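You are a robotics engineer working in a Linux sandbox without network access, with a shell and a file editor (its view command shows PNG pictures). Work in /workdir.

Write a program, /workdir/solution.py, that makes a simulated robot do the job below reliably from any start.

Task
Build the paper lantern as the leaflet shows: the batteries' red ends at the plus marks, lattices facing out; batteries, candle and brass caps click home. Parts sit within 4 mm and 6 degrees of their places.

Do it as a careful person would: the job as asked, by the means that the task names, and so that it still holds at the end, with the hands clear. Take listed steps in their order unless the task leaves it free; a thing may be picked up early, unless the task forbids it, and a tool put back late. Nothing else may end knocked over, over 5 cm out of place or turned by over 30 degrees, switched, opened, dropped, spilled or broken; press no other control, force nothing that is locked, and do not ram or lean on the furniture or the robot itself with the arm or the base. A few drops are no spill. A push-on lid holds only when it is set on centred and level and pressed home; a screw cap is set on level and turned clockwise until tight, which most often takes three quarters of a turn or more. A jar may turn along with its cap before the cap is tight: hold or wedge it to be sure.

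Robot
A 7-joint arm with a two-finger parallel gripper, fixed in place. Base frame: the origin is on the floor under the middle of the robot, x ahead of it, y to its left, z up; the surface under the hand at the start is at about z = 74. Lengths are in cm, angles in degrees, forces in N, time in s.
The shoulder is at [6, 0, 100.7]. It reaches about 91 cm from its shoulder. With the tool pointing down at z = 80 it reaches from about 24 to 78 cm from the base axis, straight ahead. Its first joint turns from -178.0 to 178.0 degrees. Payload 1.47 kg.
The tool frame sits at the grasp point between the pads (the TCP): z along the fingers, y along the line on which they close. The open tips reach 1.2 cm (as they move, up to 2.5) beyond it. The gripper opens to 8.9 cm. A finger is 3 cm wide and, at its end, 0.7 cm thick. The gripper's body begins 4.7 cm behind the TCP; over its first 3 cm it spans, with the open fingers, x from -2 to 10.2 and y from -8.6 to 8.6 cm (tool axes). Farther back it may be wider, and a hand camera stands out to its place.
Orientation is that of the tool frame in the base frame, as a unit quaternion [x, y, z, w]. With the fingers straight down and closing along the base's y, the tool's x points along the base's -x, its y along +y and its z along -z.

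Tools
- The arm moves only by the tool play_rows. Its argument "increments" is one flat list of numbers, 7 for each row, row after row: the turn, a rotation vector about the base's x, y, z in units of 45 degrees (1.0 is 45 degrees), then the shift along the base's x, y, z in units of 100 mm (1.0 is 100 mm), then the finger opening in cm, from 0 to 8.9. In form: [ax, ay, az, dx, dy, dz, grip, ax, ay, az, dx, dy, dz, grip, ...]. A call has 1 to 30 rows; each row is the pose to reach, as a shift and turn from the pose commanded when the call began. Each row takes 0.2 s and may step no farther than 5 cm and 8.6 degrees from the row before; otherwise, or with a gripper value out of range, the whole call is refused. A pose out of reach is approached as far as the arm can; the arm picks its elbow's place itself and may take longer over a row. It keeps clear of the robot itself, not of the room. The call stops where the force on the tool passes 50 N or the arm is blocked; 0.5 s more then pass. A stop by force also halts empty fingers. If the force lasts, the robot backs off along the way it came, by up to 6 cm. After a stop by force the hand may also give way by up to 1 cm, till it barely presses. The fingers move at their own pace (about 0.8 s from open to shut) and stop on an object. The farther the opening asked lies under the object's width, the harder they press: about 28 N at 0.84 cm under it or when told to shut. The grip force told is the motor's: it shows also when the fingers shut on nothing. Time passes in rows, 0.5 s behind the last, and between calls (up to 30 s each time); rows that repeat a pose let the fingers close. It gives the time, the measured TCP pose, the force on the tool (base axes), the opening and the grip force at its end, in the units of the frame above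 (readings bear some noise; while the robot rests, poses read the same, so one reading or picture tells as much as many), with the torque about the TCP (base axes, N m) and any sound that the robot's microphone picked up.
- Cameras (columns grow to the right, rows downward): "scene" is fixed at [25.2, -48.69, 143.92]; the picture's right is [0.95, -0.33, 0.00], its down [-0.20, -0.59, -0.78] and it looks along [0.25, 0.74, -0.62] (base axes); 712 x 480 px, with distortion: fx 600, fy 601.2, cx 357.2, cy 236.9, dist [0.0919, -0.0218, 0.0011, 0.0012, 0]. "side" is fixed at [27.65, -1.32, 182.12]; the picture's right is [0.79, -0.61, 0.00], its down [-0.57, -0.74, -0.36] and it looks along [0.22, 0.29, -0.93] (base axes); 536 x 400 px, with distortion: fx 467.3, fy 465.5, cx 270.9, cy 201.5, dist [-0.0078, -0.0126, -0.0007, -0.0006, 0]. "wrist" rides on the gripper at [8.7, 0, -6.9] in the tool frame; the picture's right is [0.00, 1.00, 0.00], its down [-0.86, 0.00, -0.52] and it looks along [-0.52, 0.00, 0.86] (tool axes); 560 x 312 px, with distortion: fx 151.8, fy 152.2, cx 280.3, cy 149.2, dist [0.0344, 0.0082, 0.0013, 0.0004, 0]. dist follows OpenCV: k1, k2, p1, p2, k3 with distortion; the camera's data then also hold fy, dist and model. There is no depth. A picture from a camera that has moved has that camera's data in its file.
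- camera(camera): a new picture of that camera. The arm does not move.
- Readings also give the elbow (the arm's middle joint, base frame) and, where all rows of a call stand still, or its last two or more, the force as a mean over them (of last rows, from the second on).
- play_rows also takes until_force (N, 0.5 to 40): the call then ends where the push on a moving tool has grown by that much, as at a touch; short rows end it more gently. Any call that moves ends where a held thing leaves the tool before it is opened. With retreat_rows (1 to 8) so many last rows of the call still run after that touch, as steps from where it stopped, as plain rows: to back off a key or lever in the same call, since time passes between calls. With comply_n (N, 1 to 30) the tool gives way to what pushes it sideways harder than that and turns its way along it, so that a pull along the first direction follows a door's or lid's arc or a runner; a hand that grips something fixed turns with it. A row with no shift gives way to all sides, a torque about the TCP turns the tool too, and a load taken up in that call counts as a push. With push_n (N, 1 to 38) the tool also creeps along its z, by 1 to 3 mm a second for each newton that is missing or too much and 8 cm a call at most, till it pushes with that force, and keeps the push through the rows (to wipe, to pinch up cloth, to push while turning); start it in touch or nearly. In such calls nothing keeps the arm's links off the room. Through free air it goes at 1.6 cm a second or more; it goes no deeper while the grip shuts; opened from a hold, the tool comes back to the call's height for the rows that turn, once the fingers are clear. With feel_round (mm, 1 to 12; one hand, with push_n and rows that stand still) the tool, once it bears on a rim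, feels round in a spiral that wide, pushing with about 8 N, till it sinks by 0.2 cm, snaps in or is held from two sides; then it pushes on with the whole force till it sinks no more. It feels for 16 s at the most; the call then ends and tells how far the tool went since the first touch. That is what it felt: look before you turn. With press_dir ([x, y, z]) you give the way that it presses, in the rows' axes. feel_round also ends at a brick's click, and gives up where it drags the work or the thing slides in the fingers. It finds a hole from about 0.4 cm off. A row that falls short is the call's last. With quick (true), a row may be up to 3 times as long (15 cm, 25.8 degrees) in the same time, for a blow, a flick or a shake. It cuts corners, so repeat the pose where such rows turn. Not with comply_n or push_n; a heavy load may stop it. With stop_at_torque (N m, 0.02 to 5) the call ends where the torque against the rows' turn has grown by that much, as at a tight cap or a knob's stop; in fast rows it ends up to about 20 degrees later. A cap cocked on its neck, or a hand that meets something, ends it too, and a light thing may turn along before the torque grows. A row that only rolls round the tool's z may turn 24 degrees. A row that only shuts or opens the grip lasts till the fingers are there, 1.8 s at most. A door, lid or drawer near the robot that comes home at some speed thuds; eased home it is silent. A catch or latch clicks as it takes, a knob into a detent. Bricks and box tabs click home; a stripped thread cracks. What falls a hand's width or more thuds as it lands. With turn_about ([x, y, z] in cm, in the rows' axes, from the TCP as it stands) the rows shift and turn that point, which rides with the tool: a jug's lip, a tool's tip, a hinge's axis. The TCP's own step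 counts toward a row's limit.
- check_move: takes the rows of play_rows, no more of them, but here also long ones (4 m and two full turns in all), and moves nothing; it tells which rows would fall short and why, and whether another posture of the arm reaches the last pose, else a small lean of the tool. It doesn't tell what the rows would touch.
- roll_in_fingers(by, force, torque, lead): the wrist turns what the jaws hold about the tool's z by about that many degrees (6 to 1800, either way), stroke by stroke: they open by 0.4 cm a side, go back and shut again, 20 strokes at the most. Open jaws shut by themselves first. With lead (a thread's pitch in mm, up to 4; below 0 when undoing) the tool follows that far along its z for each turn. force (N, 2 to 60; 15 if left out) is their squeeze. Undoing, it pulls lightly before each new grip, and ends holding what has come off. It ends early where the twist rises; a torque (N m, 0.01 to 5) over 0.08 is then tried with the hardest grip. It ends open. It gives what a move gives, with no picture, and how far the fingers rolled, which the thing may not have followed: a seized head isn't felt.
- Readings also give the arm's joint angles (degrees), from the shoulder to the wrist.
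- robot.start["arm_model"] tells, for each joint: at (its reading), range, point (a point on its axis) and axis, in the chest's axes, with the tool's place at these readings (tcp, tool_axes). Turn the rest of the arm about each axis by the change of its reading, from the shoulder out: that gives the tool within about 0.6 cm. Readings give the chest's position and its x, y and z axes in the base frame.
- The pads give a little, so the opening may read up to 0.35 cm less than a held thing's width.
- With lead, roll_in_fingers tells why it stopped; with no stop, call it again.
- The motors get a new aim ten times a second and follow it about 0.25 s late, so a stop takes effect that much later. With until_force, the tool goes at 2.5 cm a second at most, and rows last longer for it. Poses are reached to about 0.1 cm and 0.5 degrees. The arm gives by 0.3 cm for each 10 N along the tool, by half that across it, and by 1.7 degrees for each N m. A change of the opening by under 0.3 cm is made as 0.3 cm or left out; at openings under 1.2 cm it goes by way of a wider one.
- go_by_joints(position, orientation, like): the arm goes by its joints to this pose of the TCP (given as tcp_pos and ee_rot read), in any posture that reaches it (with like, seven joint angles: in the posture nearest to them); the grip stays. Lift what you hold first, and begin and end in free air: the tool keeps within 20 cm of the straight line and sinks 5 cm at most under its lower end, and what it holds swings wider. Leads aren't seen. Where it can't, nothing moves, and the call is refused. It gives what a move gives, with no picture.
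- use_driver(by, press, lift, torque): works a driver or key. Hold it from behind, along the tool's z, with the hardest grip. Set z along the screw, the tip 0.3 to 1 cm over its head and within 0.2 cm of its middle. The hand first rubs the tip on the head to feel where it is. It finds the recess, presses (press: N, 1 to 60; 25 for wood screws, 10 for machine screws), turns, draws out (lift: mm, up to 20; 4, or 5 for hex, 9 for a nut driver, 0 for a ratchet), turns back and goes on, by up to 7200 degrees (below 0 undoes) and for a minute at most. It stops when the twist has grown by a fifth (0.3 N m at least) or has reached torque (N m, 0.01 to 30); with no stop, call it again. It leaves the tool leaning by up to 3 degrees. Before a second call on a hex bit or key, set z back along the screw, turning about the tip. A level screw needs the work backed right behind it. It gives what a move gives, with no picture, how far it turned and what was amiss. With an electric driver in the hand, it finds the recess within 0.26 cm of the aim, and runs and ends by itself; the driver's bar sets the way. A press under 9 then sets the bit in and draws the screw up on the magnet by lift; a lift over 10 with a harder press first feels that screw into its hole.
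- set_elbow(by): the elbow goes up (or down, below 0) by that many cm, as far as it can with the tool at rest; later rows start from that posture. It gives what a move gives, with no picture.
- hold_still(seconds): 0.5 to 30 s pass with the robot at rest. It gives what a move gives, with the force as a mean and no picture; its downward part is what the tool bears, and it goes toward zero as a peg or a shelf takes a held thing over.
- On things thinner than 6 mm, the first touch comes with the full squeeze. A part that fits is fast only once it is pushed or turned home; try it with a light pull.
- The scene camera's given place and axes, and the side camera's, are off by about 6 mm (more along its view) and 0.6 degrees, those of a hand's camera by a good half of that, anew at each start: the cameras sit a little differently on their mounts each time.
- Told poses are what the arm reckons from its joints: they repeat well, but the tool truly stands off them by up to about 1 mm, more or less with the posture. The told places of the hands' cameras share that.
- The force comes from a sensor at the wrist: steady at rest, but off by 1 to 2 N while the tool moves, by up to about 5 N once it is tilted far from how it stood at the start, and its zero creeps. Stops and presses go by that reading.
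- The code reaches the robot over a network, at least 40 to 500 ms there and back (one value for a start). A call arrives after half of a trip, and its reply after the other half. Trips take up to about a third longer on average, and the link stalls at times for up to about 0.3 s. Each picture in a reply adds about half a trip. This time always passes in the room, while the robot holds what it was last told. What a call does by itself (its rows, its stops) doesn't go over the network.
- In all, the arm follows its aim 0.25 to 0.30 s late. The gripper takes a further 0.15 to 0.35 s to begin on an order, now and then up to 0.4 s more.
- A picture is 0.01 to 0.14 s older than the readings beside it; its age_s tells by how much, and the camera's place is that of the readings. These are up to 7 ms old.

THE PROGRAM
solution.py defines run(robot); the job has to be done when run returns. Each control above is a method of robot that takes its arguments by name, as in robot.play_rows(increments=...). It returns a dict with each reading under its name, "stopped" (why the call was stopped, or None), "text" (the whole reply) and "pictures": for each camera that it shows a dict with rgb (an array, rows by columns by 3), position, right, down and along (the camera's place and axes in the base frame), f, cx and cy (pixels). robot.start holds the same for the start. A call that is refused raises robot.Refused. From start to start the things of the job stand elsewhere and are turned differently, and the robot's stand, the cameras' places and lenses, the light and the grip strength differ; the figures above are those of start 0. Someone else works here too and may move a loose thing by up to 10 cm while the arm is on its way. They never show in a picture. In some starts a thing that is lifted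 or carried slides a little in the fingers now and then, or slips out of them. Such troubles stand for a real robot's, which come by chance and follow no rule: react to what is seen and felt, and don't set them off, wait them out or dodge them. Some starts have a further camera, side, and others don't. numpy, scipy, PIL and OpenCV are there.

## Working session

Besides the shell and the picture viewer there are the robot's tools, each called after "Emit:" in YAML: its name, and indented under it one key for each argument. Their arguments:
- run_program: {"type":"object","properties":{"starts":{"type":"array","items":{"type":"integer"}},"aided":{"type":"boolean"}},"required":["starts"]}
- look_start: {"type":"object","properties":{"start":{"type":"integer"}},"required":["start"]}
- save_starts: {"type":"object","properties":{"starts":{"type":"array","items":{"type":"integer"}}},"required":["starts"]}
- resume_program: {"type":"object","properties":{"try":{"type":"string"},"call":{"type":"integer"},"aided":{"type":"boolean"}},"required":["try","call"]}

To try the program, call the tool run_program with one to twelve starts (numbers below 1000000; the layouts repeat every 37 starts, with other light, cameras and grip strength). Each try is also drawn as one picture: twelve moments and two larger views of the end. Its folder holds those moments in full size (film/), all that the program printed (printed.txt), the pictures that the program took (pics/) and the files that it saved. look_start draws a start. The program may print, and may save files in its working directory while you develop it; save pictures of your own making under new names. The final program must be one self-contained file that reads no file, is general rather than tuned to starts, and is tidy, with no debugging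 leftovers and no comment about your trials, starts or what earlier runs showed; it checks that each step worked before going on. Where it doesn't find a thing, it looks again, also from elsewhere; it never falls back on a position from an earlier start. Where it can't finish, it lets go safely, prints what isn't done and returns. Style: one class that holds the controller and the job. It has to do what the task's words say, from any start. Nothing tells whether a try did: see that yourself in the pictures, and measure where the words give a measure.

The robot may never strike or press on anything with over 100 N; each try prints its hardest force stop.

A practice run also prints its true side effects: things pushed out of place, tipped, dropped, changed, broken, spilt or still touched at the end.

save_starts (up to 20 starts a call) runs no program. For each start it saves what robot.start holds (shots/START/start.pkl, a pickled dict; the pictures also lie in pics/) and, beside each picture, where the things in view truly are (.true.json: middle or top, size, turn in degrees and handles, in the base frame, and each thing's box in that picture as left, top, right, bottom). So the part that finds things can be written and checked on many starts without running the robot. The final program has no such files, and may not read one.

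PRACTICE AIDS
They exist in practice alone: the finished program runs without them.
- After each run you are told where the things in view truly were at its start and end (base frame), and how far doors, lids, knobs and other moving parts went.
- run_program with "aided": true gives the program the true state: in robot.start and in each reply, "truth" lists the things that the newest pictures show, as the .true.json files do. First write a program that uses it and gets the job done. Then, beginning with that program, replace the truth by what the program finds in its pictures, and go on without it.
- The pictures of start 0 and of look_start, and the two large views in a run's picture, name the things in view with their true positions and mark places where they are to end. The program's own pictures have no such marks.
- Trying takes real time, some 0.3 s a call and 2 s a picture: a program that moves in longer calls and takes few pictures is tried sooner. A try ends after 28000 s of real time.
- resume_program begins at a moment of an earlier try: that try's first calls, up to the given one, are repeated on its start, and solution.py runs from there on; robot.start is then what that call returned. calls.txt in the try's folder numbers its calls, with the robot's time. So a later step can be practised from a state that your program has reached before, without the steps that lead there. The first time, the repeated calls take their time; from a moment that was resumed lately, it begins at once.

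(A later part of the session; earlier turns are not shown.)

```bash
cd /workdir && cat src/e_plan.py
```

```text
# ---------------------------------------------------------------- reach and room

SHOULDER = np.array([6, 0, 100.7])
UPPER_ARM, FOREARM, WRIST_OFFSET, WRIST_RADIUS, HAND_LENGTH = 29.8, 35.1, 7.6, 7.0, 24.7


def dot(a, b):
    return (a * b).sum(-1)


def reach_to(points):
    """How far points are from the arm's axis."""
    return np.linalg.norm((points - SHOULDER)[..., :2], axis=-1)


def tilt_of(T):
    """How far the fingers are from pointing straight down."""
    return np.degrees(np.arccos(np.clip(-T[..., 2, 2], -1, 1)))


def wrist_of(T):
    """Where the forearm ends, counted from the shoulder."""
    along = T[..., :3, 2]
    out = T[..., :3, 3] - HAND_LENGTH * along - SHOULDER
    return out - WRIST_OFFSET * unit(out - dot(out, along)[..., None] * along)


def strain(T):
    """How awkward tool poses are for the arm with its elbow up and its wrist bent down; infinite if it can't."""
    along, wrist = T[..., :3, 2], wrist_of(T)
    span, level = np.linalg.norm(wrist, axis=-1), np.hypot(wrist[..., 0], wrist[..., 1])
    bend = np.arccos(np.clip((FOREARM ** 2 + span ** 2 - UPPER_ARM ** 2) / (2 * FOREARM * span), -1, 1))
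    dip = (np.arctan2(-wrist[..., 2], level) + bend + np.radians(12.75))[..., None]
    radial = unit(wrist * (1, 1, 0))
    forearm = np.cos(dip) * radial - np.sin(dip) * Z
    hinge = unit(np.cross(forearm, along))
    twist, flex, roll = (np.degrees(np.arccos(np.clip(dot(a, b), -1, 1)))
                         for a, b in ((hinge, np.cross(Z, radial)), (forearm, along), (-hinge, T[..., :3, 1])))
    cost = roll / 250 + ramp(roll, 120, 160) + ramp(span, 60, 64) + ramp(flex, 30, 14) + 1.5 * ramp(twist, 45, 85)
    possible = (span < 64) & (level > 14) & (flex > 14) & (flex < 160) & (twist < 85) & (roll < 160)
    return np.where(possible, cost, np.inf)


def lean_cost(tilt):
    """The price of working with the fingers that far from upright."""
    return np.where(tilt < 62, tilt / 30 + 2 * ramp(tilt, 42, 62), np.inf)


def to_polar(T):
    """Azimuth, radius and height about the arm's axis, the fingers' swing (two numbers) and their twist."""
    offset = T[:3, 3] - SHOULDER
    local = turn(Z, -bearing(offset)) @ T
    swing = unit(np.cross(-Z, local[:3, 2])) * tilt_of(T)
    upright = nudge(np.r_[0, 0, 0, -swing]) @ local
    return np.r_[bearing(offset), np.hypot(*offset[:2]), T[2, 3], swing[:2], bearing(upright[:3, 0])]


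def from_polar(p):
    swung = nudge(np.r_[p[1], 0, p[2], p[3], p[4], 0]) @ hand_pose((0, 0, 0), p[5])
    return shift(*SHOULDER[:2]) @ turn(Z, p[0]) @ swung


def polar_leg(a, b, step=4.0, turn_step=7.5):
    """The poses after a, up to b, on the way round the arm's axis."""
    d = b - a
    length = np.linalg.norm([np.radians(d[0]) * max(a[1], b[1]), d[1], d[2]])
    angle = np.hypot(abs(d[0] + d[5]) + abs(d[0]) * tilt_of(from_polar(b)) / 60, np.hypot(d[3], d[4]))
    count = int(max(length / step, angle / turn_step)) + 1
    return [from_polar(a + d * k / count) for k in range(1, count + 1)]


def straight_leg(A, B, step, turn_step=7.5):
    length, angle = apart(A, B)
    count = int(max(length / step, angle / turn_step)) + 1
    return [blend(A, B, k / count) for k in range(1, count + 1)]


def raised(p, height):
    """A polar pose taken up to a height and drawn in as far as the arm's reach asks."""
    q = np.r_[p[:2], max(p[2], height), p[3:]]
    for inward in np.arange(0, 30, 1.5):
        trial = q - (0, inward, 0, 0, 0, 0)
        if np.isfinite(strain(from_polar(trial * (1, 1, 1, 1, 1, 0)))):
            return trial
    return q


def room_of(things, slack=0.0):
    """The things as obstacles: points on their edges, and their larger solids. slack narrows the hand's berth."""
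    points, bodies = [np.zeros((1, 3))], []
    for item in things:
        for body in getattr(item.model, "room", item.model.solids):
            points.append(apply(item.pose, body.skin))
            if body.radius > 1.4:
                bodies.append(placed(item.pose, body))
    return SimpleNamespace(points=np.vstack(points), bodies=bodies, slack=slack)


def hand_load(opening, model=None, grip=None):
    """What moves with the tool, as solids, their place on the tool and the extra berth that they need."""
    solids = hand_solids(opening)
    load = [(solids[:4], np.eye(4), 0.0), (solids[4:] + HAND_CAMERA, np.eye(4), 0.4)]
    return load + ([(model.solids, grip, 0.0)] if model is not None else [])


def gap(T, load, room, enough=2.0):
    """About how far the load at a tool pose stays from the table and the obstacles."""
    least = enough
    if tilt_of(T) > 25:
        least = min(least, np.linalg.norm(room.points - SHOULDER - wrist_of(T), axis=1).min() - WRIST_RADIUS)
    for solids, place, berth in load:
        frame, berth = T @ place, berth - room.slack
        skin = apply(frame, np.vstack([body.skin for body in solids]))
        low, high = skin.min(0) - least - berth, skin.max(0) + least + berth
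        least = min(least, skin[:, 2].min() - TABLE - berth)
        points = apply(inverse(frame), room.points[((room.points > low) & (room.points < high)).all(1)])
        for body in solids if len(points) else ():
            near = points[dot(points - body.middle, points - body.middle) < (body.radius + least + berth) ** 2]
            if len(near):
                least = min(least, -depth_in(body, near).max() - berth)
        for body in room.bodies:
            if (body.middle > low - body.radius).all() and (body.middle < high + body.radius).all():
                least = min(least, -depth_in(body, skin).max() - berth)
        if least < 0:
            break
    return least


def route(start, goal, load, room):
    """Rows between two polar poses, over whatever stands between them; None if there is no way."""
    ends = np.array([gap(from_polar(p), load, room) - 0.1 for p in (start, goal)])
    for berth, at_ends in ((1.2, np.minimum(ends, 1.0)), (0.6, np.minimum(ends, 0.1))):
        for height in np.r_[0, np.arange(min(start[2], goal[2]) + 3, 122, 3)]:
            vias = [start, raised(start, height), raised(goal, height), goal]
            legs = [(a, b, need) for a, b, need in zip(vias, vias[1:], (at_ends[0], berth, at_ends[1]))
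                    if np.abs(a - b).max() > 1e-3]
            if all(gap(T, load, room) >= need for a, b, need in legs for T in polar_leg(a, b, 2.0)):
                return [T for a, b, _ in legs for T in polar_leg(a, b) + [from_polar(b)]] or [from_polar(goal)]
    return None


# Heading and pitch of the hand, and how far to the side the camera looks.
OUTLOOKS = spots(range(-135, 136, 15), (-15, 0, 15, 30, 45, 60), (0, -25, 25))
OUTLOOK_TURNS = np.array([hand_pose((0, 0, 0), heading, pitch) for heading, pitch, _ in OUTLOOKS])
OUTLOOK_SIGHTS = np.array([SIGHT * np.cos(a) + Y * np.sin(a) for a in np.radians(OUTLOOKS[:, 2])])


def vantage(point, distance, current, load, things, twist=None, earlier=()):
    """A tool pose from which the camera has a good look at a point, from another side than the earlier views."""
    room = room_of(things)
    screens = [(item.model.solids, item.pose) for item in things
               if np.linalg.norm(middle_of(item) - point) > 2 and item.model.radius > 4]
    turns = turn(Z, bearing(point - SHOULDER)) @ OUTLOOK_TURNS
    sights = np.einsum("nij,nj->ni", turns[:, :3, :3], OUTLOOK_SIGHTS)
    costs = np.abs(OUTLOOKS[:, 1]) / 50 + np.abs(OUTLOOKS[:, 2]) / 150 + ramp(sights[:, 2], -0.75, -0.5)
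    if twist is None:
        costs += np.arccos(np.clip((np.einsum("nij,ij->n", turns[:, :3, :3], current[:3, :3]) - 1) / 2, -1, 1)) / 2.5
    else:
        costs += np.abs(OUTLOOKS[:, 0] - twist) / 30
    for view in earlier:
        alike = sights @ unit(point - view.told[:3, 3])
        costs += 2.5 * ramp(alike, 0.74, 0.97) + 3 * ramp(alike, 0.97, 0.995)
    extras = np.array([0, 3, 7, 12, 18])
    poses = np.repeat(turns[:, None], len(extras), 1)
    eyes = point - (distance + extras)[:, None] * sights[:, None]
    poses[..., :3, 3] = eyes - (turns[:, :3, :3] @ CAMERA_PLACE)[:, None]
    costs, poses, best = (costs[:, None] + extras / 6 + strain(poses)).ravel(), poses.reshape(-1, 4, 4), (np.inf, None)
    for k in np.argsort(costs)[:600]:
        if costs[k] < best[0] and gap(poses[k], load, room) > 1.5:
            hidden = hidden_from(apply(poses[k], CAMERA_PLACE), point + spots([-1, 1], [-1, 1], [0.5]), screens).mean()
            best = min(best, (costs[k] + 3 * hidden, poses[k]), key=lambda choice: choice[0])
    return best[1]


# ---------------------------------------------------------------- grasps

# The least clearance, how much the fingers open to let go, and the height at which a part waits over its place.
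LEAST_GAP, RELEASE, HOVER = 0.1, 0.7, 3.0
# Where on the pads a part may be held: aside from their middle, and short of the best depth.
PAD_PLACES = np.array([(aside, short) for aside in (0, -0.6, 0.6, -1.1, 1.1, -1.9, 1.9, -3, 3)
                       for short in (0, 0.15, 0.35, 0.6, 0.8, 1.4)])


def hand_axes(item, manner):
    """The turns of the tool, in a thing's frame, in which it may be taken in this manner."""
    up = item.pose[2, :3]
    standing = manner.axes is None and abs(up[2]) > 0.85
    if manner.axes is None:
        first = 0 if standing else bearing(np.cross(up, Z))
        slants = {manner.slant, -manner.slant}
        axes = [(turn(Z, first + angle) @ turn(Y, slant))[:3, 0]
                for slant in slants for angle in range(0, 360, 45 if slant else 15)]
    else:
        axes = [side * axis for axis in manner.axes for side in (1, -1)]
    for axis in axes:
        start = unit(up - (up @ axis) * axis) if manner.slant or abs(axis[2]) > 0.9 else unit(Z - axis[2] * axis)
        for pitch in np.arange(0, 360, 7.5 if abs(up @ axis) < 0.72 else 360):
            along = -turn(axis, pitch)[:3, :3] @ start
            if up @ along < (-0.8 if standing else -0.42) and abs(up @ axis) < 0.72:
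                yield np.c_[np.cross(axis, along), axis, along]


def distrust(item, tools):
    """The price of tool poses like those at which the thing has given trouble."""
    distances = [np.linalg.norm((tools - T)[..., :3, :] * (8, 8, 8, 1), axis=(-2, -1)) for T in item.shunned]
    return sum(3 * ramp(distance, 6, 2) for distance in distances)


def placing_cost(item, tools, rise):
    """The price of letting a thing go at these tool poses and rising from there."""
    return np.maximum(strain(tools), strain(moved(tools, rise * Z))) + distrust(item, tools)


def pick_options(item, held=None):
    """The grasps that the arm can reach: tool poses in the thing's frame, their manners and their costs."""
    if held:
        return inverse(held.grip)[None], [held.manner], np.zeros(1)
    floor = max(TABLE, apply(item.pose, item.model.corners)[:, 2].min() - 0.4)
    grasps, manners, costs = [], [], []
    for manner in WAYS[item.model.name]:
        tip = tip_reach(manner.width)
        fingers = np.vstack([body.corners for body in hand_solids(manner.width)[:2]])
        aside, short = PAD_PLACES[PAD_PLACES[:, 1] < manner.depth + 0.25].T
        on_pad = np.c_[aside, 0 * aside, tip - manner.depth + short]
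        for R in hand_axes(item, manner):
            contacts = ((manner.contacts - manner.anchor) @ R)[None] + on_pad[:, None]
            behind = tip - contacts[..., 2]
            touching = ((np.abs(contacts[..., 0]) < 1.36) & (behind > 0.17) & (behind < 3)).sum(1)
            places = manner.anchor - on_pad @ R.T
            lowest = apply(item.pose, places)[:, 2] + (fingers @ (item.pose[2, :3] @ R)).min()
            for k in np.flatnonzero((touching >= manner.least) & (lowest > floor + LEAST_GAP)):
                grasps.append(pose(R, places[k]))
                manners.append(manner)
                costs.append(manner.cost + 0.45 * abs(aside[k]) + 1.5 * short[k] + manner.least / touching[k])
    grasps = np.array(grasps).reshape(-1, 4, 4)
    tools = item.pose @ grasps
    strains = [strain(T) for T in (tools, tools @ shift(z=-6), moved(tools, (lift_of(item) + 1.5) * Z))]
    costs = costs + lean_cost(tilt_of(tools)) + np.max(strains, axis=0) + distrust(item, tools)
    keep = np.flatnonzero(np.isfinite(costs))
    return grasps[keep], [manners[k] for k in keep], costs[keep]


def lift_of(item):
    return LIFT.get(item.model.name, 2.2)


def standoff(item, tool):
    """The pose from which the open fingers go straight to a grasp."""
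    top = apply(inverse(tool) @ item.pose, item.model.corners)[:, 2].min()
    return tool @ shift(z=-np.clip(3.7 - top, 3, 7))


def straightened(grip, manner):
    """How a part lies in the tool's frame once the pads have closed on it."""
    if manner.slant:
        return grip
    closing = grip[1, :3]
    axes = [unit(closing * (1, 1, 0))] if manner.axes is None else [s * axis for axis in manner.axes for s in (1, -1)]
    axis = grip[:3, :3] @ max(axes, key=lambda other: other @ closing)
    anchor = apply(grip, manner.anchor)
    return shift(anchor[0], 0, anchor[2]) @ turn(np.cross(axis, Y), angle_between(axis, Y)) @ shift(*-anchor) @ grip


def least_gap(poses, room):
    least = 0.6
    for T, opening in poses:
        if least >= LEAST_GAP:
            least = min(least, gap(T, hand_load(opening), room, least))
    return least


def pick_gap(item, tool, width, room):
    """The room that the hand has for a pick, and how far it should open."""
    closed = least_gap([(tool, width), (moved(tool, lift_of(item) * Z), width)], room)
    if closed < LEAST_GAP or gap(tool, [(HAND_BODY + HAND_CAMERA, np.eye(4), 0)], room_of([item])) < LEAST_GAP:
        return 0, width
    before = standoff(item, tool)
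    for opening in (width + 1.8, width + 1.2, width + 0.7):
        least = min(closed, least_gap([(blend(tool, before, share), opening) for share in (0, 0.4, 1)], room))
        if least >= min(closed, 0.3) - 0.03:
            break
    return least, opening


def place_gap(tool, width, rise, room):
    leaving = [(moved(tool, share * rise * Z), width + RELEASE) for share in (0, 0.5, 1)]
    return least_gap([(tool, width)] + leaving, room)


def cheapest(item, grasps, manners, totals, placing, room, held):
    """Goes through a table of costs (grasp by goal) and yields the plans that have room, the best first.

    placing(g, k) gives the rest of a plan, or None.
    """
    picks, waiting = {}, []
    order = np.argsort(totals, axis=None)[:np.isfinite(totals).sum()]
    for g, k in zip(*np.unravel_index(order[:20000], totals.shape)):
        while waiting and waiting[0].cost <= totals[g, k] + 0.15:
            yield waiting.pop(0)
        if g not in picks:
            picks[g] = (1, None) if held else pick_gap(item, item.pose @ grasps[g], manners[g].width, room)
        plan = placing(g, k) if picks[g][0] >= LEAST_GAP else None
        if plan is not None:
            plan.grasp, plan.manner, plan.opening = grasps[g], manners[g], picks[g][1]
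            plan.cost = totals[g, k] + 3 * sum(max(0.0, 0.25 - left) for left in (picks[g][0], plan.gap))
            waiting = sorted(waiting + [plan], key=lambda other: other.cost)
    yield from waiting


def seat_plans(item, seats, plinth, room, held=None):
    """Plans that take a thing straight to one of the seats; posts fill the far seats first."""
    grasps, manners, costs = pick_options(item, held)
    exact = [k for k in np.argsort(costs) if not manners[k].cost][:2000]
    grasps, manners, costs = grasps[exact], [manners[k] for k in exact], costs[exact]
    goals = [(seat, seat.pose @ turn(Z, k * 360 / item.model.twins)) for seat in seats for k in range(item.model.twins)]
    places = np.array([plinth.pose @ T for _, T in goals])[None] @ grasps[:, None]
    rise, gaps = seats[0].entry + HOVER, {}
    totals, upright = np.full(places.shape[:2], np.inf), tilt_of(places) < 55
    tools = places[upright]
    totals[upright] = 2 * lean_cost(tilt_of(tools)) + placing_cost(item, tools, rise)
    reach = np.array([reach_to(apply(plinth.pose, T[:3, 3])) for _, T in goals])
    totals += 0.15 * (reach.max() - reach) * (item.model is POST)

    def placing(g, k):
        key = tuple(np.round(places[g, k, :3].ravel(), 2))
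        if key not in gaps:
            gaps[key] = place_gap(places[g, k], manners[g].width, rise, room) if len(gaps) < 1500 else 0
        if gaps[key] >= LEAST_GAP:
            return SimpleNamespace(place=places[g, k], rise=rise, gap=gaps[key], seat=goals[k][0], goal=goals[k][1])

    return cheapest(item, grasps, manners, totals + costs[:, None], placing, room, held)


def free_spots(item, things, table):
    """Level places on the table or a mat with room round them for the thing, the handiest first."""
    others = [other for other in things if other is not item]
    points = np.vstack([apply(other.pose, body.skin) for other in others
                        for body in getattr(other.model, "room", other.model.solids)])
    tree, tall = cKDTree(points[:, :2]), cKDTree(points[points[:, 2] > 80, :2])
    grid = spots(np.arange(0, 75, 2), np.arange(-60, 75, 2), [0])
    grid[:, 2] = ground_height(grid, [other for other in others if is_mat(other)])
    radius = reach_to(grid)
    inland = np.array([cv2.pointPolygonTest(table, tuple(p), True) - 1 for p in grid[:, :2]])
    clear = np.minimum(tree.query(grid[:, :2])[0], inland) * (inland > item.model.radius)
    for other in others:
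        for body in getattr(other.model, "room", other.model.solids[:0 if is_mat(other) else None]):
            clear[depth_in(body, apply(inverse(other.pose), grid + 0.5 * Z)) > 0] = -1
    cost = (np.abs(radius - 45) / 10 - np.minimum(clear - item.model.radius, 4) / 2
            - np.minimum(tall.query(grid[:, :2])[0], 16) / 8 - np.minimum(inland, 15) / 10
            + np.linalg.norm(grid - middle_of(item), axis=1) / 25)
    usable = (clear > min(item.model.radius, 3) + 0.8) & (radius > 30) & (radius < 66)
    chosen = []
    for k in np.argsort(cost):
        if usable[k] and all(np.linalg.norm(grid[k] - spot) > 5 for spot in chosen):
            chosen.append(grid[k])
    return np.array(chosen[:10]).reshape(-1, 3)


def spot_plans(item, up, places, room, held=None):
    """Plans that set a thing down at one of the places, with this axis of it up.

    Without an axis it is laid on its side, its top away from the robot.
    """
    grasps, manners, costs = pick_options(item, held)
    model, on_side = item.model, up is None
    ups = unit(-grasps[:, :3, 2] * (1, 1, 0)) if on_side else np.tile(up, (len(grasps), 1))
    tilts = np.degrees(np.arccos(np.clip(-dot(ups, grasps[:, :3, 2]), -1, 1)))
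    most = RIGHTS_ITSELF.get(model.name, 0) if on_side or not up[0] else 0
    leans = np.minimum(np.array([0, 0.5, 1]) * most, tilts[:, None])
    totals = costs[:, None] + 1.2 * lean_cost(tilts[:, None] - leans) + leans / 30
    stands = np.array([flat(*place, heading) for place in places for heading in range(0, 360, 30)]).reshape(-1, 4, 4)
    dislike, outward = np.arange(len(stands)) // 12 * 0.15, unit((stands[:, :3, 3] - SHOULDER) * (1, 1, 0))
    dislike += 1.5 * on_side * ramp(reach_to(stands[:, :3, 3]), 52, 66)
    taken = cKDTree(room.points[:, :2])

    def placing(g, k):
        u = grasps[g, :3, :3].T @ ups[g]
        hinge = unit(np.cross(u, -Z) + 1e-6 * Y)
        tool = hand_pose((0, 0, 0), 0) @ turn(hinge, tilts[g] - leans[g, k])
        part = tool @ inverse(grasps[g])
        tool = moved(tool, -np.r_[apply(part, model.middle)[:2], apply(part, model.corners)[:, 2].min()])
        short = LEAST_GAP - gap(moved(tool, TABLE * Z), hand_load(manners[g].width + RELEASE), room_of([]))
        if short > (0.7 if held else 0):
            return None
        tool = moved(tool, (short + 0.02) * (short > 0) * Z)
        lie = tool @ turn(hinge, leans[g, k]) @ inverse(grasps[g])
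        lies = stands @ moved(lie, -np.r_[apply(lie, model.middle)[:2], apply(lie, model.corners)[:, 2].min()])
        cost = placing_cost(item, stands @ tool, HOVER) + dislike
        cost -= dot(lies[:, :3, 2], outward) * (on_side and model is not BATTERY)
        free = (s for s in np.argsort(cost)[:np.isfinite(cost).sum()]
                if taken.query(apply(lies[s], model.points[::4])[:, :2])[0].min() > 0.8)
        for s in itertools.islice(free, 20):
            left = place_gap(stands[s] @ tool, manners[g].width, HOVER, room)
            if left >= LEAST_GAP:
                dislike[s] += 1
                dislike[s // 12 * 12:][:12] += 0.8
                return SimpleNamespace(place=stands[s] @ tool, rise=HOVER, gap=left, seat=None, goal=lies[s])

    return cheapest(item, grasps, manners, totals, placing, room, held)


def best_plan(item, seats, plinth, things, table, held=None, slack=0.0):
    """The best plan for a part: straight to a seat, or else to a place where it can be taken better.

    Without seats, any free place will do. A fallen post is first stood up, to show which way its grooves face.
    """
    model, room = item.model, room_of([other for other in things if other is not item], slack)
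    fallen = model is POST and (held.origin if held else item.pose)[2, 2] < 0.9
    direct = next(seat_plans(item, seats, plinth, room, held), None) if seats and not fallen else None
    racked = model is POST and item.carrier is not None and bool(seats)
    if direct is not None and (racked or direct.cost < 6 + 3 * item.moves):
        return direct
    places = free_spots(item, things, table)

    def outlook(plan, up):
        """What it will cost to go on from where a plan leaves the part."""
        there = thing(model, plan.goal)
        after = next(seat_plans(there, seats, plinth, room), None) if up is not None or model is not POST else None
        if after is None and up is None and model is not BATTERY:
            after = next(spot_plans(there, Z, places, room), None)
            return 8 + after.cost if after else 31
        return after.cost if after else 30

    choices = [(direct.cost, direct)] if direct else []
    for up in RESTS.get(model.name, [Z]):
        laid_down = up is None and model is not BATTERY
        for plan in itertools.islice(spot_plans(item, up, places, room, held), 12 if seats else 1):
            ahead = outlook(plan, up) if seats else 0
            if ahead < 30 or item.moves < 5 and not racked:
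                choices.append((1 + 0.3 * plan.cost + ahead + 3 * item.moves * laid_down, plan))
            if ahead < 4 + 11 * laid_down:
                break
        if choices and min(cost for cost, _ in choices) < 7:
            break
    return min(choices, key=lambda choice: choice[0])[1] if choices else None
```

```bash
cd /workdir && cat src/b_model.py
```

```text
# ---------------------------------------------------------------- the hand

CAMERA_PLACE = np.array([8.7, 0, -6.9])
SIGHT = unit([-0.38, 0, 0.92])
WIDEST = 8.9
HAND_BODY = [
    solid([(sx * x, sy * y, z) for x, y, z in ((2.0, 4.8, -4.6), (2.3, 5.2, -5.5), (3.7, 5.0, -13))
           for sx in (-1, 1) for sy in (-1, 1)]),
    lathe([(5.0, -13), (5.0, -30)], 10),
    block((-5.5, -3), 2.2, (-13, -8.4))]
HAND_CAMERA = [
    solid([(x, y, z) for x, z in ((7.3, -7.6), (10.1, -5.9), (11.6, -8.5), (8.8, -10.2)) for y in (-1.6, 1.6)]),
    solid([(x, y, z) for x, z in ((8, -8.4), (9, -10), (3, -13.8), (3, -12)) for y in (-0.7, 0.7)])]
FINGER_CACHE = {}


def tip_reach(opening):
    """How far the finger tips stand beyond the TCP."""
    return np.sqrt(5.5 ** 2 - ((opening - 1.8) / 2) ** 2) - 3


def hand_solids(opening):
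    """Fingers, links and body in the tool frame."""
    opening = round(opening * 20) / 20
    if opening not in FINGER_CACHE:
        y, z = opening / 2, tip_reach(opening)
        elbow_y, elbow_z = np.interp(opening, (0, 3.2, 6, 8.9), (5.1, 6.6, 7.7, 8.6)), z - 7.5
        outlines = [(1.5, [(y, z), (y + 0.7, z), (y + 0.7, z - 5), (y, z - 5)]),
                    (1.0, [(y + 0.7, z - 1.5), (y + 1.3, z - 1.5), (y + 1.3, z - 5), (y + 0.7, z - 5)]),
                    (1.6, [(y + 0.1, z - 5), (y + 1.6, z - 4.3), (elbow_y, elbow_z + 0.6),
                           (elbow_y, elbow_z - 0.8), (3, -9.5)])]
        FINGER_CACHE[opening] = [solid([(x, side * y, z) for y, z in outline for x in (-half, half)])
                                 for half, outline in outlines for side in (-1, 1)] + HAND_BODY
    return FINGER_CACHE[opening]


# ---------------------------------------------------------------- the parts
#
# Traits of a model:
#   colours: (material, points) that tell it from other things and from itself turned round
#   plan:    (material, x span, y span, weight), how it looks from above at the height plan_z
#   lies:    the ways in which it rests on the ground under that plan
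#   twins:   the turns about its z that leave it the same

ROUND = 24
TABLE = 74.0
MAT_TOP = TABLE + 0.8
CORNERS = [(6, 6), (-6, 6), (-6, -6), (6, -6)]


def spots(xs, ys, zs):
    return np.array(list(itertools.product(xs, ys, zs)), float)


def framed(material, x, y, rim):
    """The plan of a rectangle of some material with none of it round about."""
    return [(material, (-x, x), (-y, y), 1)] + [
        (material, *spans, -0.25) for side in (-1, 1)
        for spans in ((sorted((side * (x + rim), side * (x + 2 * rim))), (-y, y)),
                      ((-x, x), sorted((side * (y + rim), side * (y + 2 * rim)))))]


def turned(lies, step):
    return [turn(Z, yaw) @ T for T in lies for yaw in range(0, 360, step)]


def mat_shape(name, holders, colours):
    """The origin lies in the top face; the holders are towards +y."""
    return shape(name, [block(14.4, 16.4, (-0.8, 0))], plain=holders, spacing=1.0, colours=colours,
                 plan=framed("pale", 14, 16, 1.2), plan_z=0.8, lies=turned([shift(z=0.8)], 90), twins=1)


def post_mat_shape():
    holders = [block((x - 1.3, x + 1.3), (4.9, 7.5), (0, 2)) for x in POST_ROW]
    cradles = [block((7.4, 12.6), (y - 0.4, y + 0.4), (0, 0.4)) for y in (-8.5, -13.5)]
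    clips = [block((x - 0.3, x + 0.3), (y + side - 0.15, y + side + 0.15), (0, 1.15))
             for x in (8.1, 11.9) for y in (-8.5, -13.5) for side in (-0.88, 0.88)]
    return mat_shape("mat of the posts", holders + cradles + clips, [("timber", spots(POST_ROW, [6.2], [4, 7, 10]))])


def panel_mat_shape():
    racks = [block((x - 6.2, x + 6.2), (y - 0.9, y + 0.9), (0, 1.4)) for x in (-7.2, 7.2) for y in (0.5, 7.5)]
    return mat_shape("mat of the panels", racks, [("pink", spots([4.5, 7.2, 9.9], [0.5, 7.5], [4, 8]))])


def leaflet_shape():
    """The origin lies in the lower edge; the board leans back towards +y."""
    board = solid([(x, y + back, z) for x in (-20.5, 20.5) for y, z in ((0, 0), (14.5, 25.1)) for back in (0, 0.3)])
    plan = [("grey", (-20, 20), (0.3, 6), 1), ("table", (-20, 20), (0.3, 6), -0.5),
            ("grey", (-20, 20), (-3, -0.5), -0.6), ("grey", (-24, -21.5), (-1, 0.5), -0.2),
            ("grey", (21.5, 24), (-1, 0.5), -0.2)]
    return shape("leaflet", [board], spacing=1.5, colours=[("grey", spots(range(-18, 19, 6), [0.4], [0.7]))],
                 plan=plan, plan_z=0, lies=[np.eye(4)], twins=1,
                 room=[solid([(x, y, z) for x in (-22.5, 22.5) for y, z in ((-0.4, 0), (13, 27), (19, 27), (19, 0))])])


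def plinth_shape():
    """The origin lies in the top face; the plus marks are towards +x."""
    solids = [block(8, 8, (-2.8, 0)), lathe([(2.0, 0), (2.0, 0.7)])]
    marks = [edge for x, y in CORNERS for edge in loop(square(x, y, 0, 0.625), Z)] + loop(ring(1.6, 0.7), Z)
    for y in (-3.4, 3.4):
        solids.append(block(2.6, (y - 0.4, y + 0.4), (0, 0.4)))
        solids += [block(sorted((side * 2.62, side * 2.9)), (y - 0.5, y + 0.5), (0, 1.15)) for side in (-1, 1)]
        solids += [block((x - 0.28, x + 0.28), sorted((y + side * 0.75, y + side * 1.01)), (0, 1.15))
                   for x in (-1.9, 1.9) for side in (-1, 1)]
    colours = [("wood", spots([-5, 5], [-1, 1], [0])), ("wood", spots([-2, 2], [-6, 6], [0])),
               ("pink", spots([3.3, 3.7], [-3.4, 3.4], [0.1]))]
    return shape("plinth", solids, marks, colours=colours, plan=framed("wood", 7.5, 7.5, 1.5), plan_z=2.8,
                 lies=turned([shift(z=2.8)], 90), twins=1)


def post_shape():
    """The origin lies in the shoulder; the grooves face +x and +y."""
    body, rim, floor = (0, 12), 0.375, 0.5
    tenon = solid(square(0, 0, 0, 0.58) + square(0, 0, -1.7, 0.58) + square(0, 0, -1.85, 0.43))
    solids = [block((-1, floor), (-1, floor), body), block((floor, 1), (-1, -rim), body),
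              block((-1, -rim), (floor, 1), body), block((rim, 1), (rim, 1), body),
              lathe([(0.35, 12), (0.35, 13.9), (0.2, 14.4)], 12), tenon]
    lies = [shift(z=height) @ turn(Y, 90 + tilt) @ shift(z=-5.1) @ turn(Z, roll) for roll in (0, 90, 45)
            for tilt, height in ((0, 1), (0, 2.2), (0, 3), (-13, 2.6), (13, 2.6), (-28, 4.5), (28, 4.5))]
    return shape("post", solids, middle=(0, 0, 5.1), plan=framed("wood", 6.5, 0.8, 0.7), plan_z=1.5,
                 colours=[("timber", spots([0], [0], [2, 4, 6, 8, 10])), ("brass", spots([0], [0], [13.2, 13.8]))],
                 lies=turned(lies, 180), twins=1)


def panel_shape(name, paper):
    """The origin lies in the lower edge; the lattice faces -y."""
    window = [(-4.45, 1), (4.45, 1), (4.45, 10.8), (-4.45, 10.8)]
    marks = [edge for side in (-1, 1) for edge in loop([(x, side * 0.3, z) for x, z in window], side * Y)]
    lies = [shift(z=0.3) @ turn(X, side) @ shift(z=-5.9) for side in (-90, 90)]
    plan = [(paper, (-4, 4), (-4.5, 4.5), 0.5), ("wood", (-5.4, 5.4), (5, 5.8), 0.25),
            ("wood", (-5.4, 5.4), (-5.8, -5), 0.25)]
    return shape(name, [block(5.45, 0.3, (0, 11.8))], marks, plan=plan, plan_z=0.6, lies=turned(lies, 180),
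                 colours=[("timber", spots([-4, -2, 0, 2, 4], [0], [11.4]))], twins=1)


def rail_shape():
    """The origin is the middle; the notches face +z."""
    solids = [block(8.4, 1, (-0.6, 0)), block(4.95, 1, (0, 0.6)),
              block((-8.4, -7.05), 1, (0, 0.6)), block((7.05, 8.4), 1, (0, 0.6))]
    marks = [edge for x in (-6, 6) for z, normal in ((0, Z), (-0.6, -Z))
             for edge in loop(square(x, 0, z, 0.43), normal)]
    lies = [shift(z=0.6 + 0.4 * abs(np.sin(np.radians(roll)))) @ turn(X, roll) for roll in range(0, 360, 30)]
    return shape("rail", solids, marks, colours=[("wood", spots([-7.7, -4, -2, 0, 2, 4, 7.7], [0], [0]))],
                 plan=framed("wood", 8, 0.7, 0.8), plan_z=1.2, lies=lies, twins=2)


def roof_shape():
    """The origin lies in the plug's lower face."""
    def outline(z):
        return [(a * p, b * q, z) for p, q in ((5.6, 4.0), (4.0, 5.6)) for a in (-1, 1) for b in (-1, 1)]
    solids = [solid(square(0, 0, 0, 4.7) + square(0, 0, 0.2, 4.9) + square(0, 0, 0.6, 4.9)),
              solid(outline(0.6) + outline(0.9) + square(0, 0, 2.2, 0.9)),
              lathe([(0.88, 2.2), (0.88, 4.2), (0.5, 4.6)], 16)]
    return shape("roof", solids, plan=framed("dark", 5, 5, 1), plan_z=1,
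                 lies=[np.eye(4)] + turned([shift(z=0.1) @ turn(X, 7)], 90),
                 colours=[("dark", spots([-3.5, 3.5], [-3.5, 3.5], [1.2])), ("brass", spots([0], [0], [3.2]))],
                 twins=4)


def battery_shape():
    """The origin is the middle; the red end is towards +z."""
    plan = [("red", (1.1, 2.2), (-0.4, 0.4), 0.6), ("dark", (-2.2, 0.5), (-0.4, 0.4), 0.4)]
    return shape("battery", [lathe([(0.68, -2.48), (0.68, 2.38)])], band(0.68, 0.95), spacing=0.2, middle=(0, 0, 0),
                 plan=plan, plan_z=0.7,
                 colours=[("red", spots([0], [0], [1.5, 1.9])), ("dark", spots([0], [0], [-1.8, -0.8, 0]))],
                 lies=[shift(z=0.7 + abs(tilt) / 30) @ turn(Y, 90 + tilt) for tilt in (0, -14, 14)], twins=ROUND)


def candle_shape():
    """The origin lies in the base."""
    solids = [lathe([(1.5, 0), (1.5, 4.25)]), lathe([(0.3, 4.25), (0.44, 4.9), (0.3, 5.7), (0.1, 6.2)], 10)]
    return shape("candle", solids, middle=(0, 0, 2.1), plan=[("cream", (-1.6, 1.6), (-1.2, 1.2), 1)], plan_z=2,
                 colours=[("cream", spots([-0.7, 0.7], [-0.7, 0.7], [1, 2.5])), ("flame", spots([0], [0], [5.1, 5.5]))],
                 lies=[np.eye(4)] + turned([shift(-2.1, 0, 1.5) @ turn(Y, 90)], 45), twins=ROUND)


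def cap_shape():
    """The origin lies in the open end."""
    return shape("cap", [lathe([(0.82, 0), (0.82, 1.2), (0.65, 1.55), (0.3, 1.8)], 20)], spacing=0.15,
                 plan=framed("brass", 0.5, 0.5, 1.2), plan_z=0.85,
                 colours=[("brass", spots([-0.3, 0.3], [-0.3, 0.3], [0.5, 1.1]))],
                 lies=[np.eye(4)] + turned([shift(-0.85, 0, 0.82) @ turn(Y, 90)], 45), twins=ROUND)


POST_ROW = (-9.5, -3, 3.5, 10)
POST_MAT, PANEL_MAT, LEAFLET = post_mat_shape(), panel_mat_shape(), leaflet_shape()
PLINTH, POST, RAIL, ROOF = plinth_shape(), post_shape(), rail_shape(), roof_shape()
CREAM_PANEL, RED_PANEL = PANELS = panel_shape("cream panel", "cream"), panel_shape("red panel", "red")
BATTERY, CANDLE, CAP = battery_shape(), candle_shape(), cap_shape()
RACKED = {
    "mat of the posts": [(POST, shift(x, 6.2, 2)) for x in POST_ROW],
    "mat of the panels": [(model, shift(x, y)) for model, x in ((CREAM_PANEL, -7.2), (RED_PANEL, 7.2))
                          for y in (0.5, 7.5)]}
STOCK = [(PANEL_MAT, 1), (POST_MAT, 1), (LEAFLET, 1), (PLINTH, 1), (ROOF, 1), (RAIL, 4), (CANDLE, 1), (BATTERY, 2),
         (CAP, 4), (POST, 4), (CREAM_PANEL, 2), (RED_PANEL, 2)]


def leaflet_steps():
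    """The seats, step by step as the leaflet shows them."""
    def sides(yaws, T):
        return [turn(Z, yaw) @ shift(y=-6) @ T for yaw in yaws]
    steps = [("batteries", BATTERY, [shift(0, y, 1.1) @ turn(Y, 90) for y in (-3.4, 3.4)], 0.75),
             ("candle", CANDLE, [np.eye(4)], 0.7),
             ("posts", POST, sides((0, 90, 180, 270), shift(x=-6)), 1.85),
             ("cream panels", CREAM_PANEL, sides((0, 180), np.eye(4)), 12),
             ("red panels", RED_PANEL, sides((90, 270), np.eye(4)), 12),
             ("lower rails", RAIL, sides((0, 180), shift(z=12.6)), 2.4),
             ("upper rails", RAIL, sides((90, 270), shift(z=12.6) @ turn(X, 180)), 1.8),
             ("brass caps", CAP, [shift(x, y, 13.2) for x, y in CORNERS], 1.2),
             ("roof", ROOF, [shift(z=12.6)], 0.6)]
    return [(name, [SimpleNamespace(key=(name, k), model=model, pose=T, entry=entry, part=None, tries=0)
                    for k, T in enumerate(poses)]) for name, model, poses, entry in steps]


def way(axes, width, anchor, depth, contacts, least, cost=0.0, slant=0, thinnest=None):
    """A way to take a part: the fingers close along one of the axes (without axes: across z, or slanted that much).

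    The anchor is best held that deep behind the tips; at least so many contacts must lie on the pads.
    A way with a cost only serves to move the part to where it can be taken better; the part may then
    turn between the fingers until it is at its thinnest.
    """
    return SimpleNamespace(axes=axes, width=width, anchor=np.array(anchor, float), depth=depth, contacts=contacts,
                           least=least, cost=cost, slant=slant, thinnest=thinnest or width)


def pinch(axes, width, z, depth, cost, **traits):
    """A way to take a round part by a single point of its axis."""
    return way(axes, width, (0, 0, z), depth, spots([-0.1, 0.1], [-0.1, 0.1], [z]), 4, cost, **traits)


def on_axis(low, high):
    return spots([0], [0], np.arange(low, high + 0.01, 0.1))


FROM_TOP = way([Y], 0.6, (0, 0, 9.8), 2.5, spots(np.arange(-5, 5.1, 0.25), [0], [9.5, 10, 11.5]), 14)
POST_SIDE = np.vstack([on_axis(0.2, 11.8) + (across, across, 0) for across in (-0.6, 0, 0.6)])
RAIL_AXIS = spots(np.arange(-4.5, 4.6, 0.25), [0], [0])
RAIL_SIDE = spots(RAIL_AXIS[:, 0], [0], [-0.4, 0, 0.4])
WAYS = {
    "battery": [way(None, 1.4, (0, 0, 0), 0.4, on_axis(-2.3, 2.3), 9), pinch([Z], 5, 0, 0.45, 1.0)]
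    + [way(None, 1.4, (0, 0, z), 0.4, on_axis(-2.3, 2.3), 7, 1.5) for z in (-1.5, 1.5)],
    "candle": [way(None, 3, (0, 0, 2.6), 1.0, on_axis(0.2, 4.1), 14), pinch([Z], 6.2, 3.1, 1.0, 3.0, thinnest=5.8)]
    + [way(None, 3, (0, 0, z), 1.0, on_axis(0.2, 4.1), 8, 2.0) for z in (0.8, 3.6)],
    "post": [way([X, Y], 2, (0, 0, 9.4), 1.4, on_axis(7, 11.8), 18)]
    + [way([X, Y], 2, (0, 0, z), 1.0, POST_SIDE, 30, 0.6) for z in (2, 5, 7.5, 9.5)]
    + [way(turn(Z, roll)[:3, :2].T, 2.25, (0, 0, z), 0.9, POST_SIDE, 30, 1.5)
       for z in (2, 6, 10) for roll in (-20, 20)],
    "cream panel": [FROM_TOP], "red panel": [FROM_TOP],
    "rail": [way([Y], 2, (0, 0, 0), 0.35, RAIL_SIDE, 9)]
    + [way([turn(X, side * roll)[:3, 1]], 2.3, (0, 0, 0), 0.55, RAIL_AXIS, 9, 1.0, thinnest=2)
       for roll in (11, 22, 31, 40) for side in (-1, 1)]
    + [way([axis], width, (0, 0, 0), depth, RAIL_SIDE, 4, 1.5) for axis, width, depth in ((Y, 2, 0.1), (Z, 1.2, 0.5))],
    "cap": [way(None, 1.64, (0, 0, 0.7), 0.5, on_axis(0.1, 1.2), 7), pinch([Z], 1.8, 0.9, 0.55, 1.5)]
    + [pinch(None, 2.05, 0.75, 0.55, 2.5, slant=slant, thinnest=1.64) for slant in (22, 45, 67)],
    "roof": [way(None, 1.76, (0, 0, 3.4), 0.9, on_axis(2.4, 4.2), 11)]}
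# How far a part is lifted straight up to be clear of its holder.
LIFT = {"post": 2.8}
# From what lean a part that is let go falls back onto its base.
RIGHTS_ITSELF = {"cap": 24, "candle": 16, "rail": 12, "battery": 16}
# The axis that points up when a part is set aside; None lays it on its side.
RESTS = {"battery": [None], "candle": [Z, None], "cap": [Z, None], "post": [Z, None], "rail": [Z, -Z, X, -X]}
# For parts that click: the height at which the fingers press, and their opening.
PRESSING = {"battery": (0.7, 0), "candle": (4.25, 1.8), "cap": (1.8, 0)}
# The least and the most rounds of working a part into its seat.
WORKING = {"batteries": (1, 1), "candle": (0, 0), "brass caps": (0, 0)}
```

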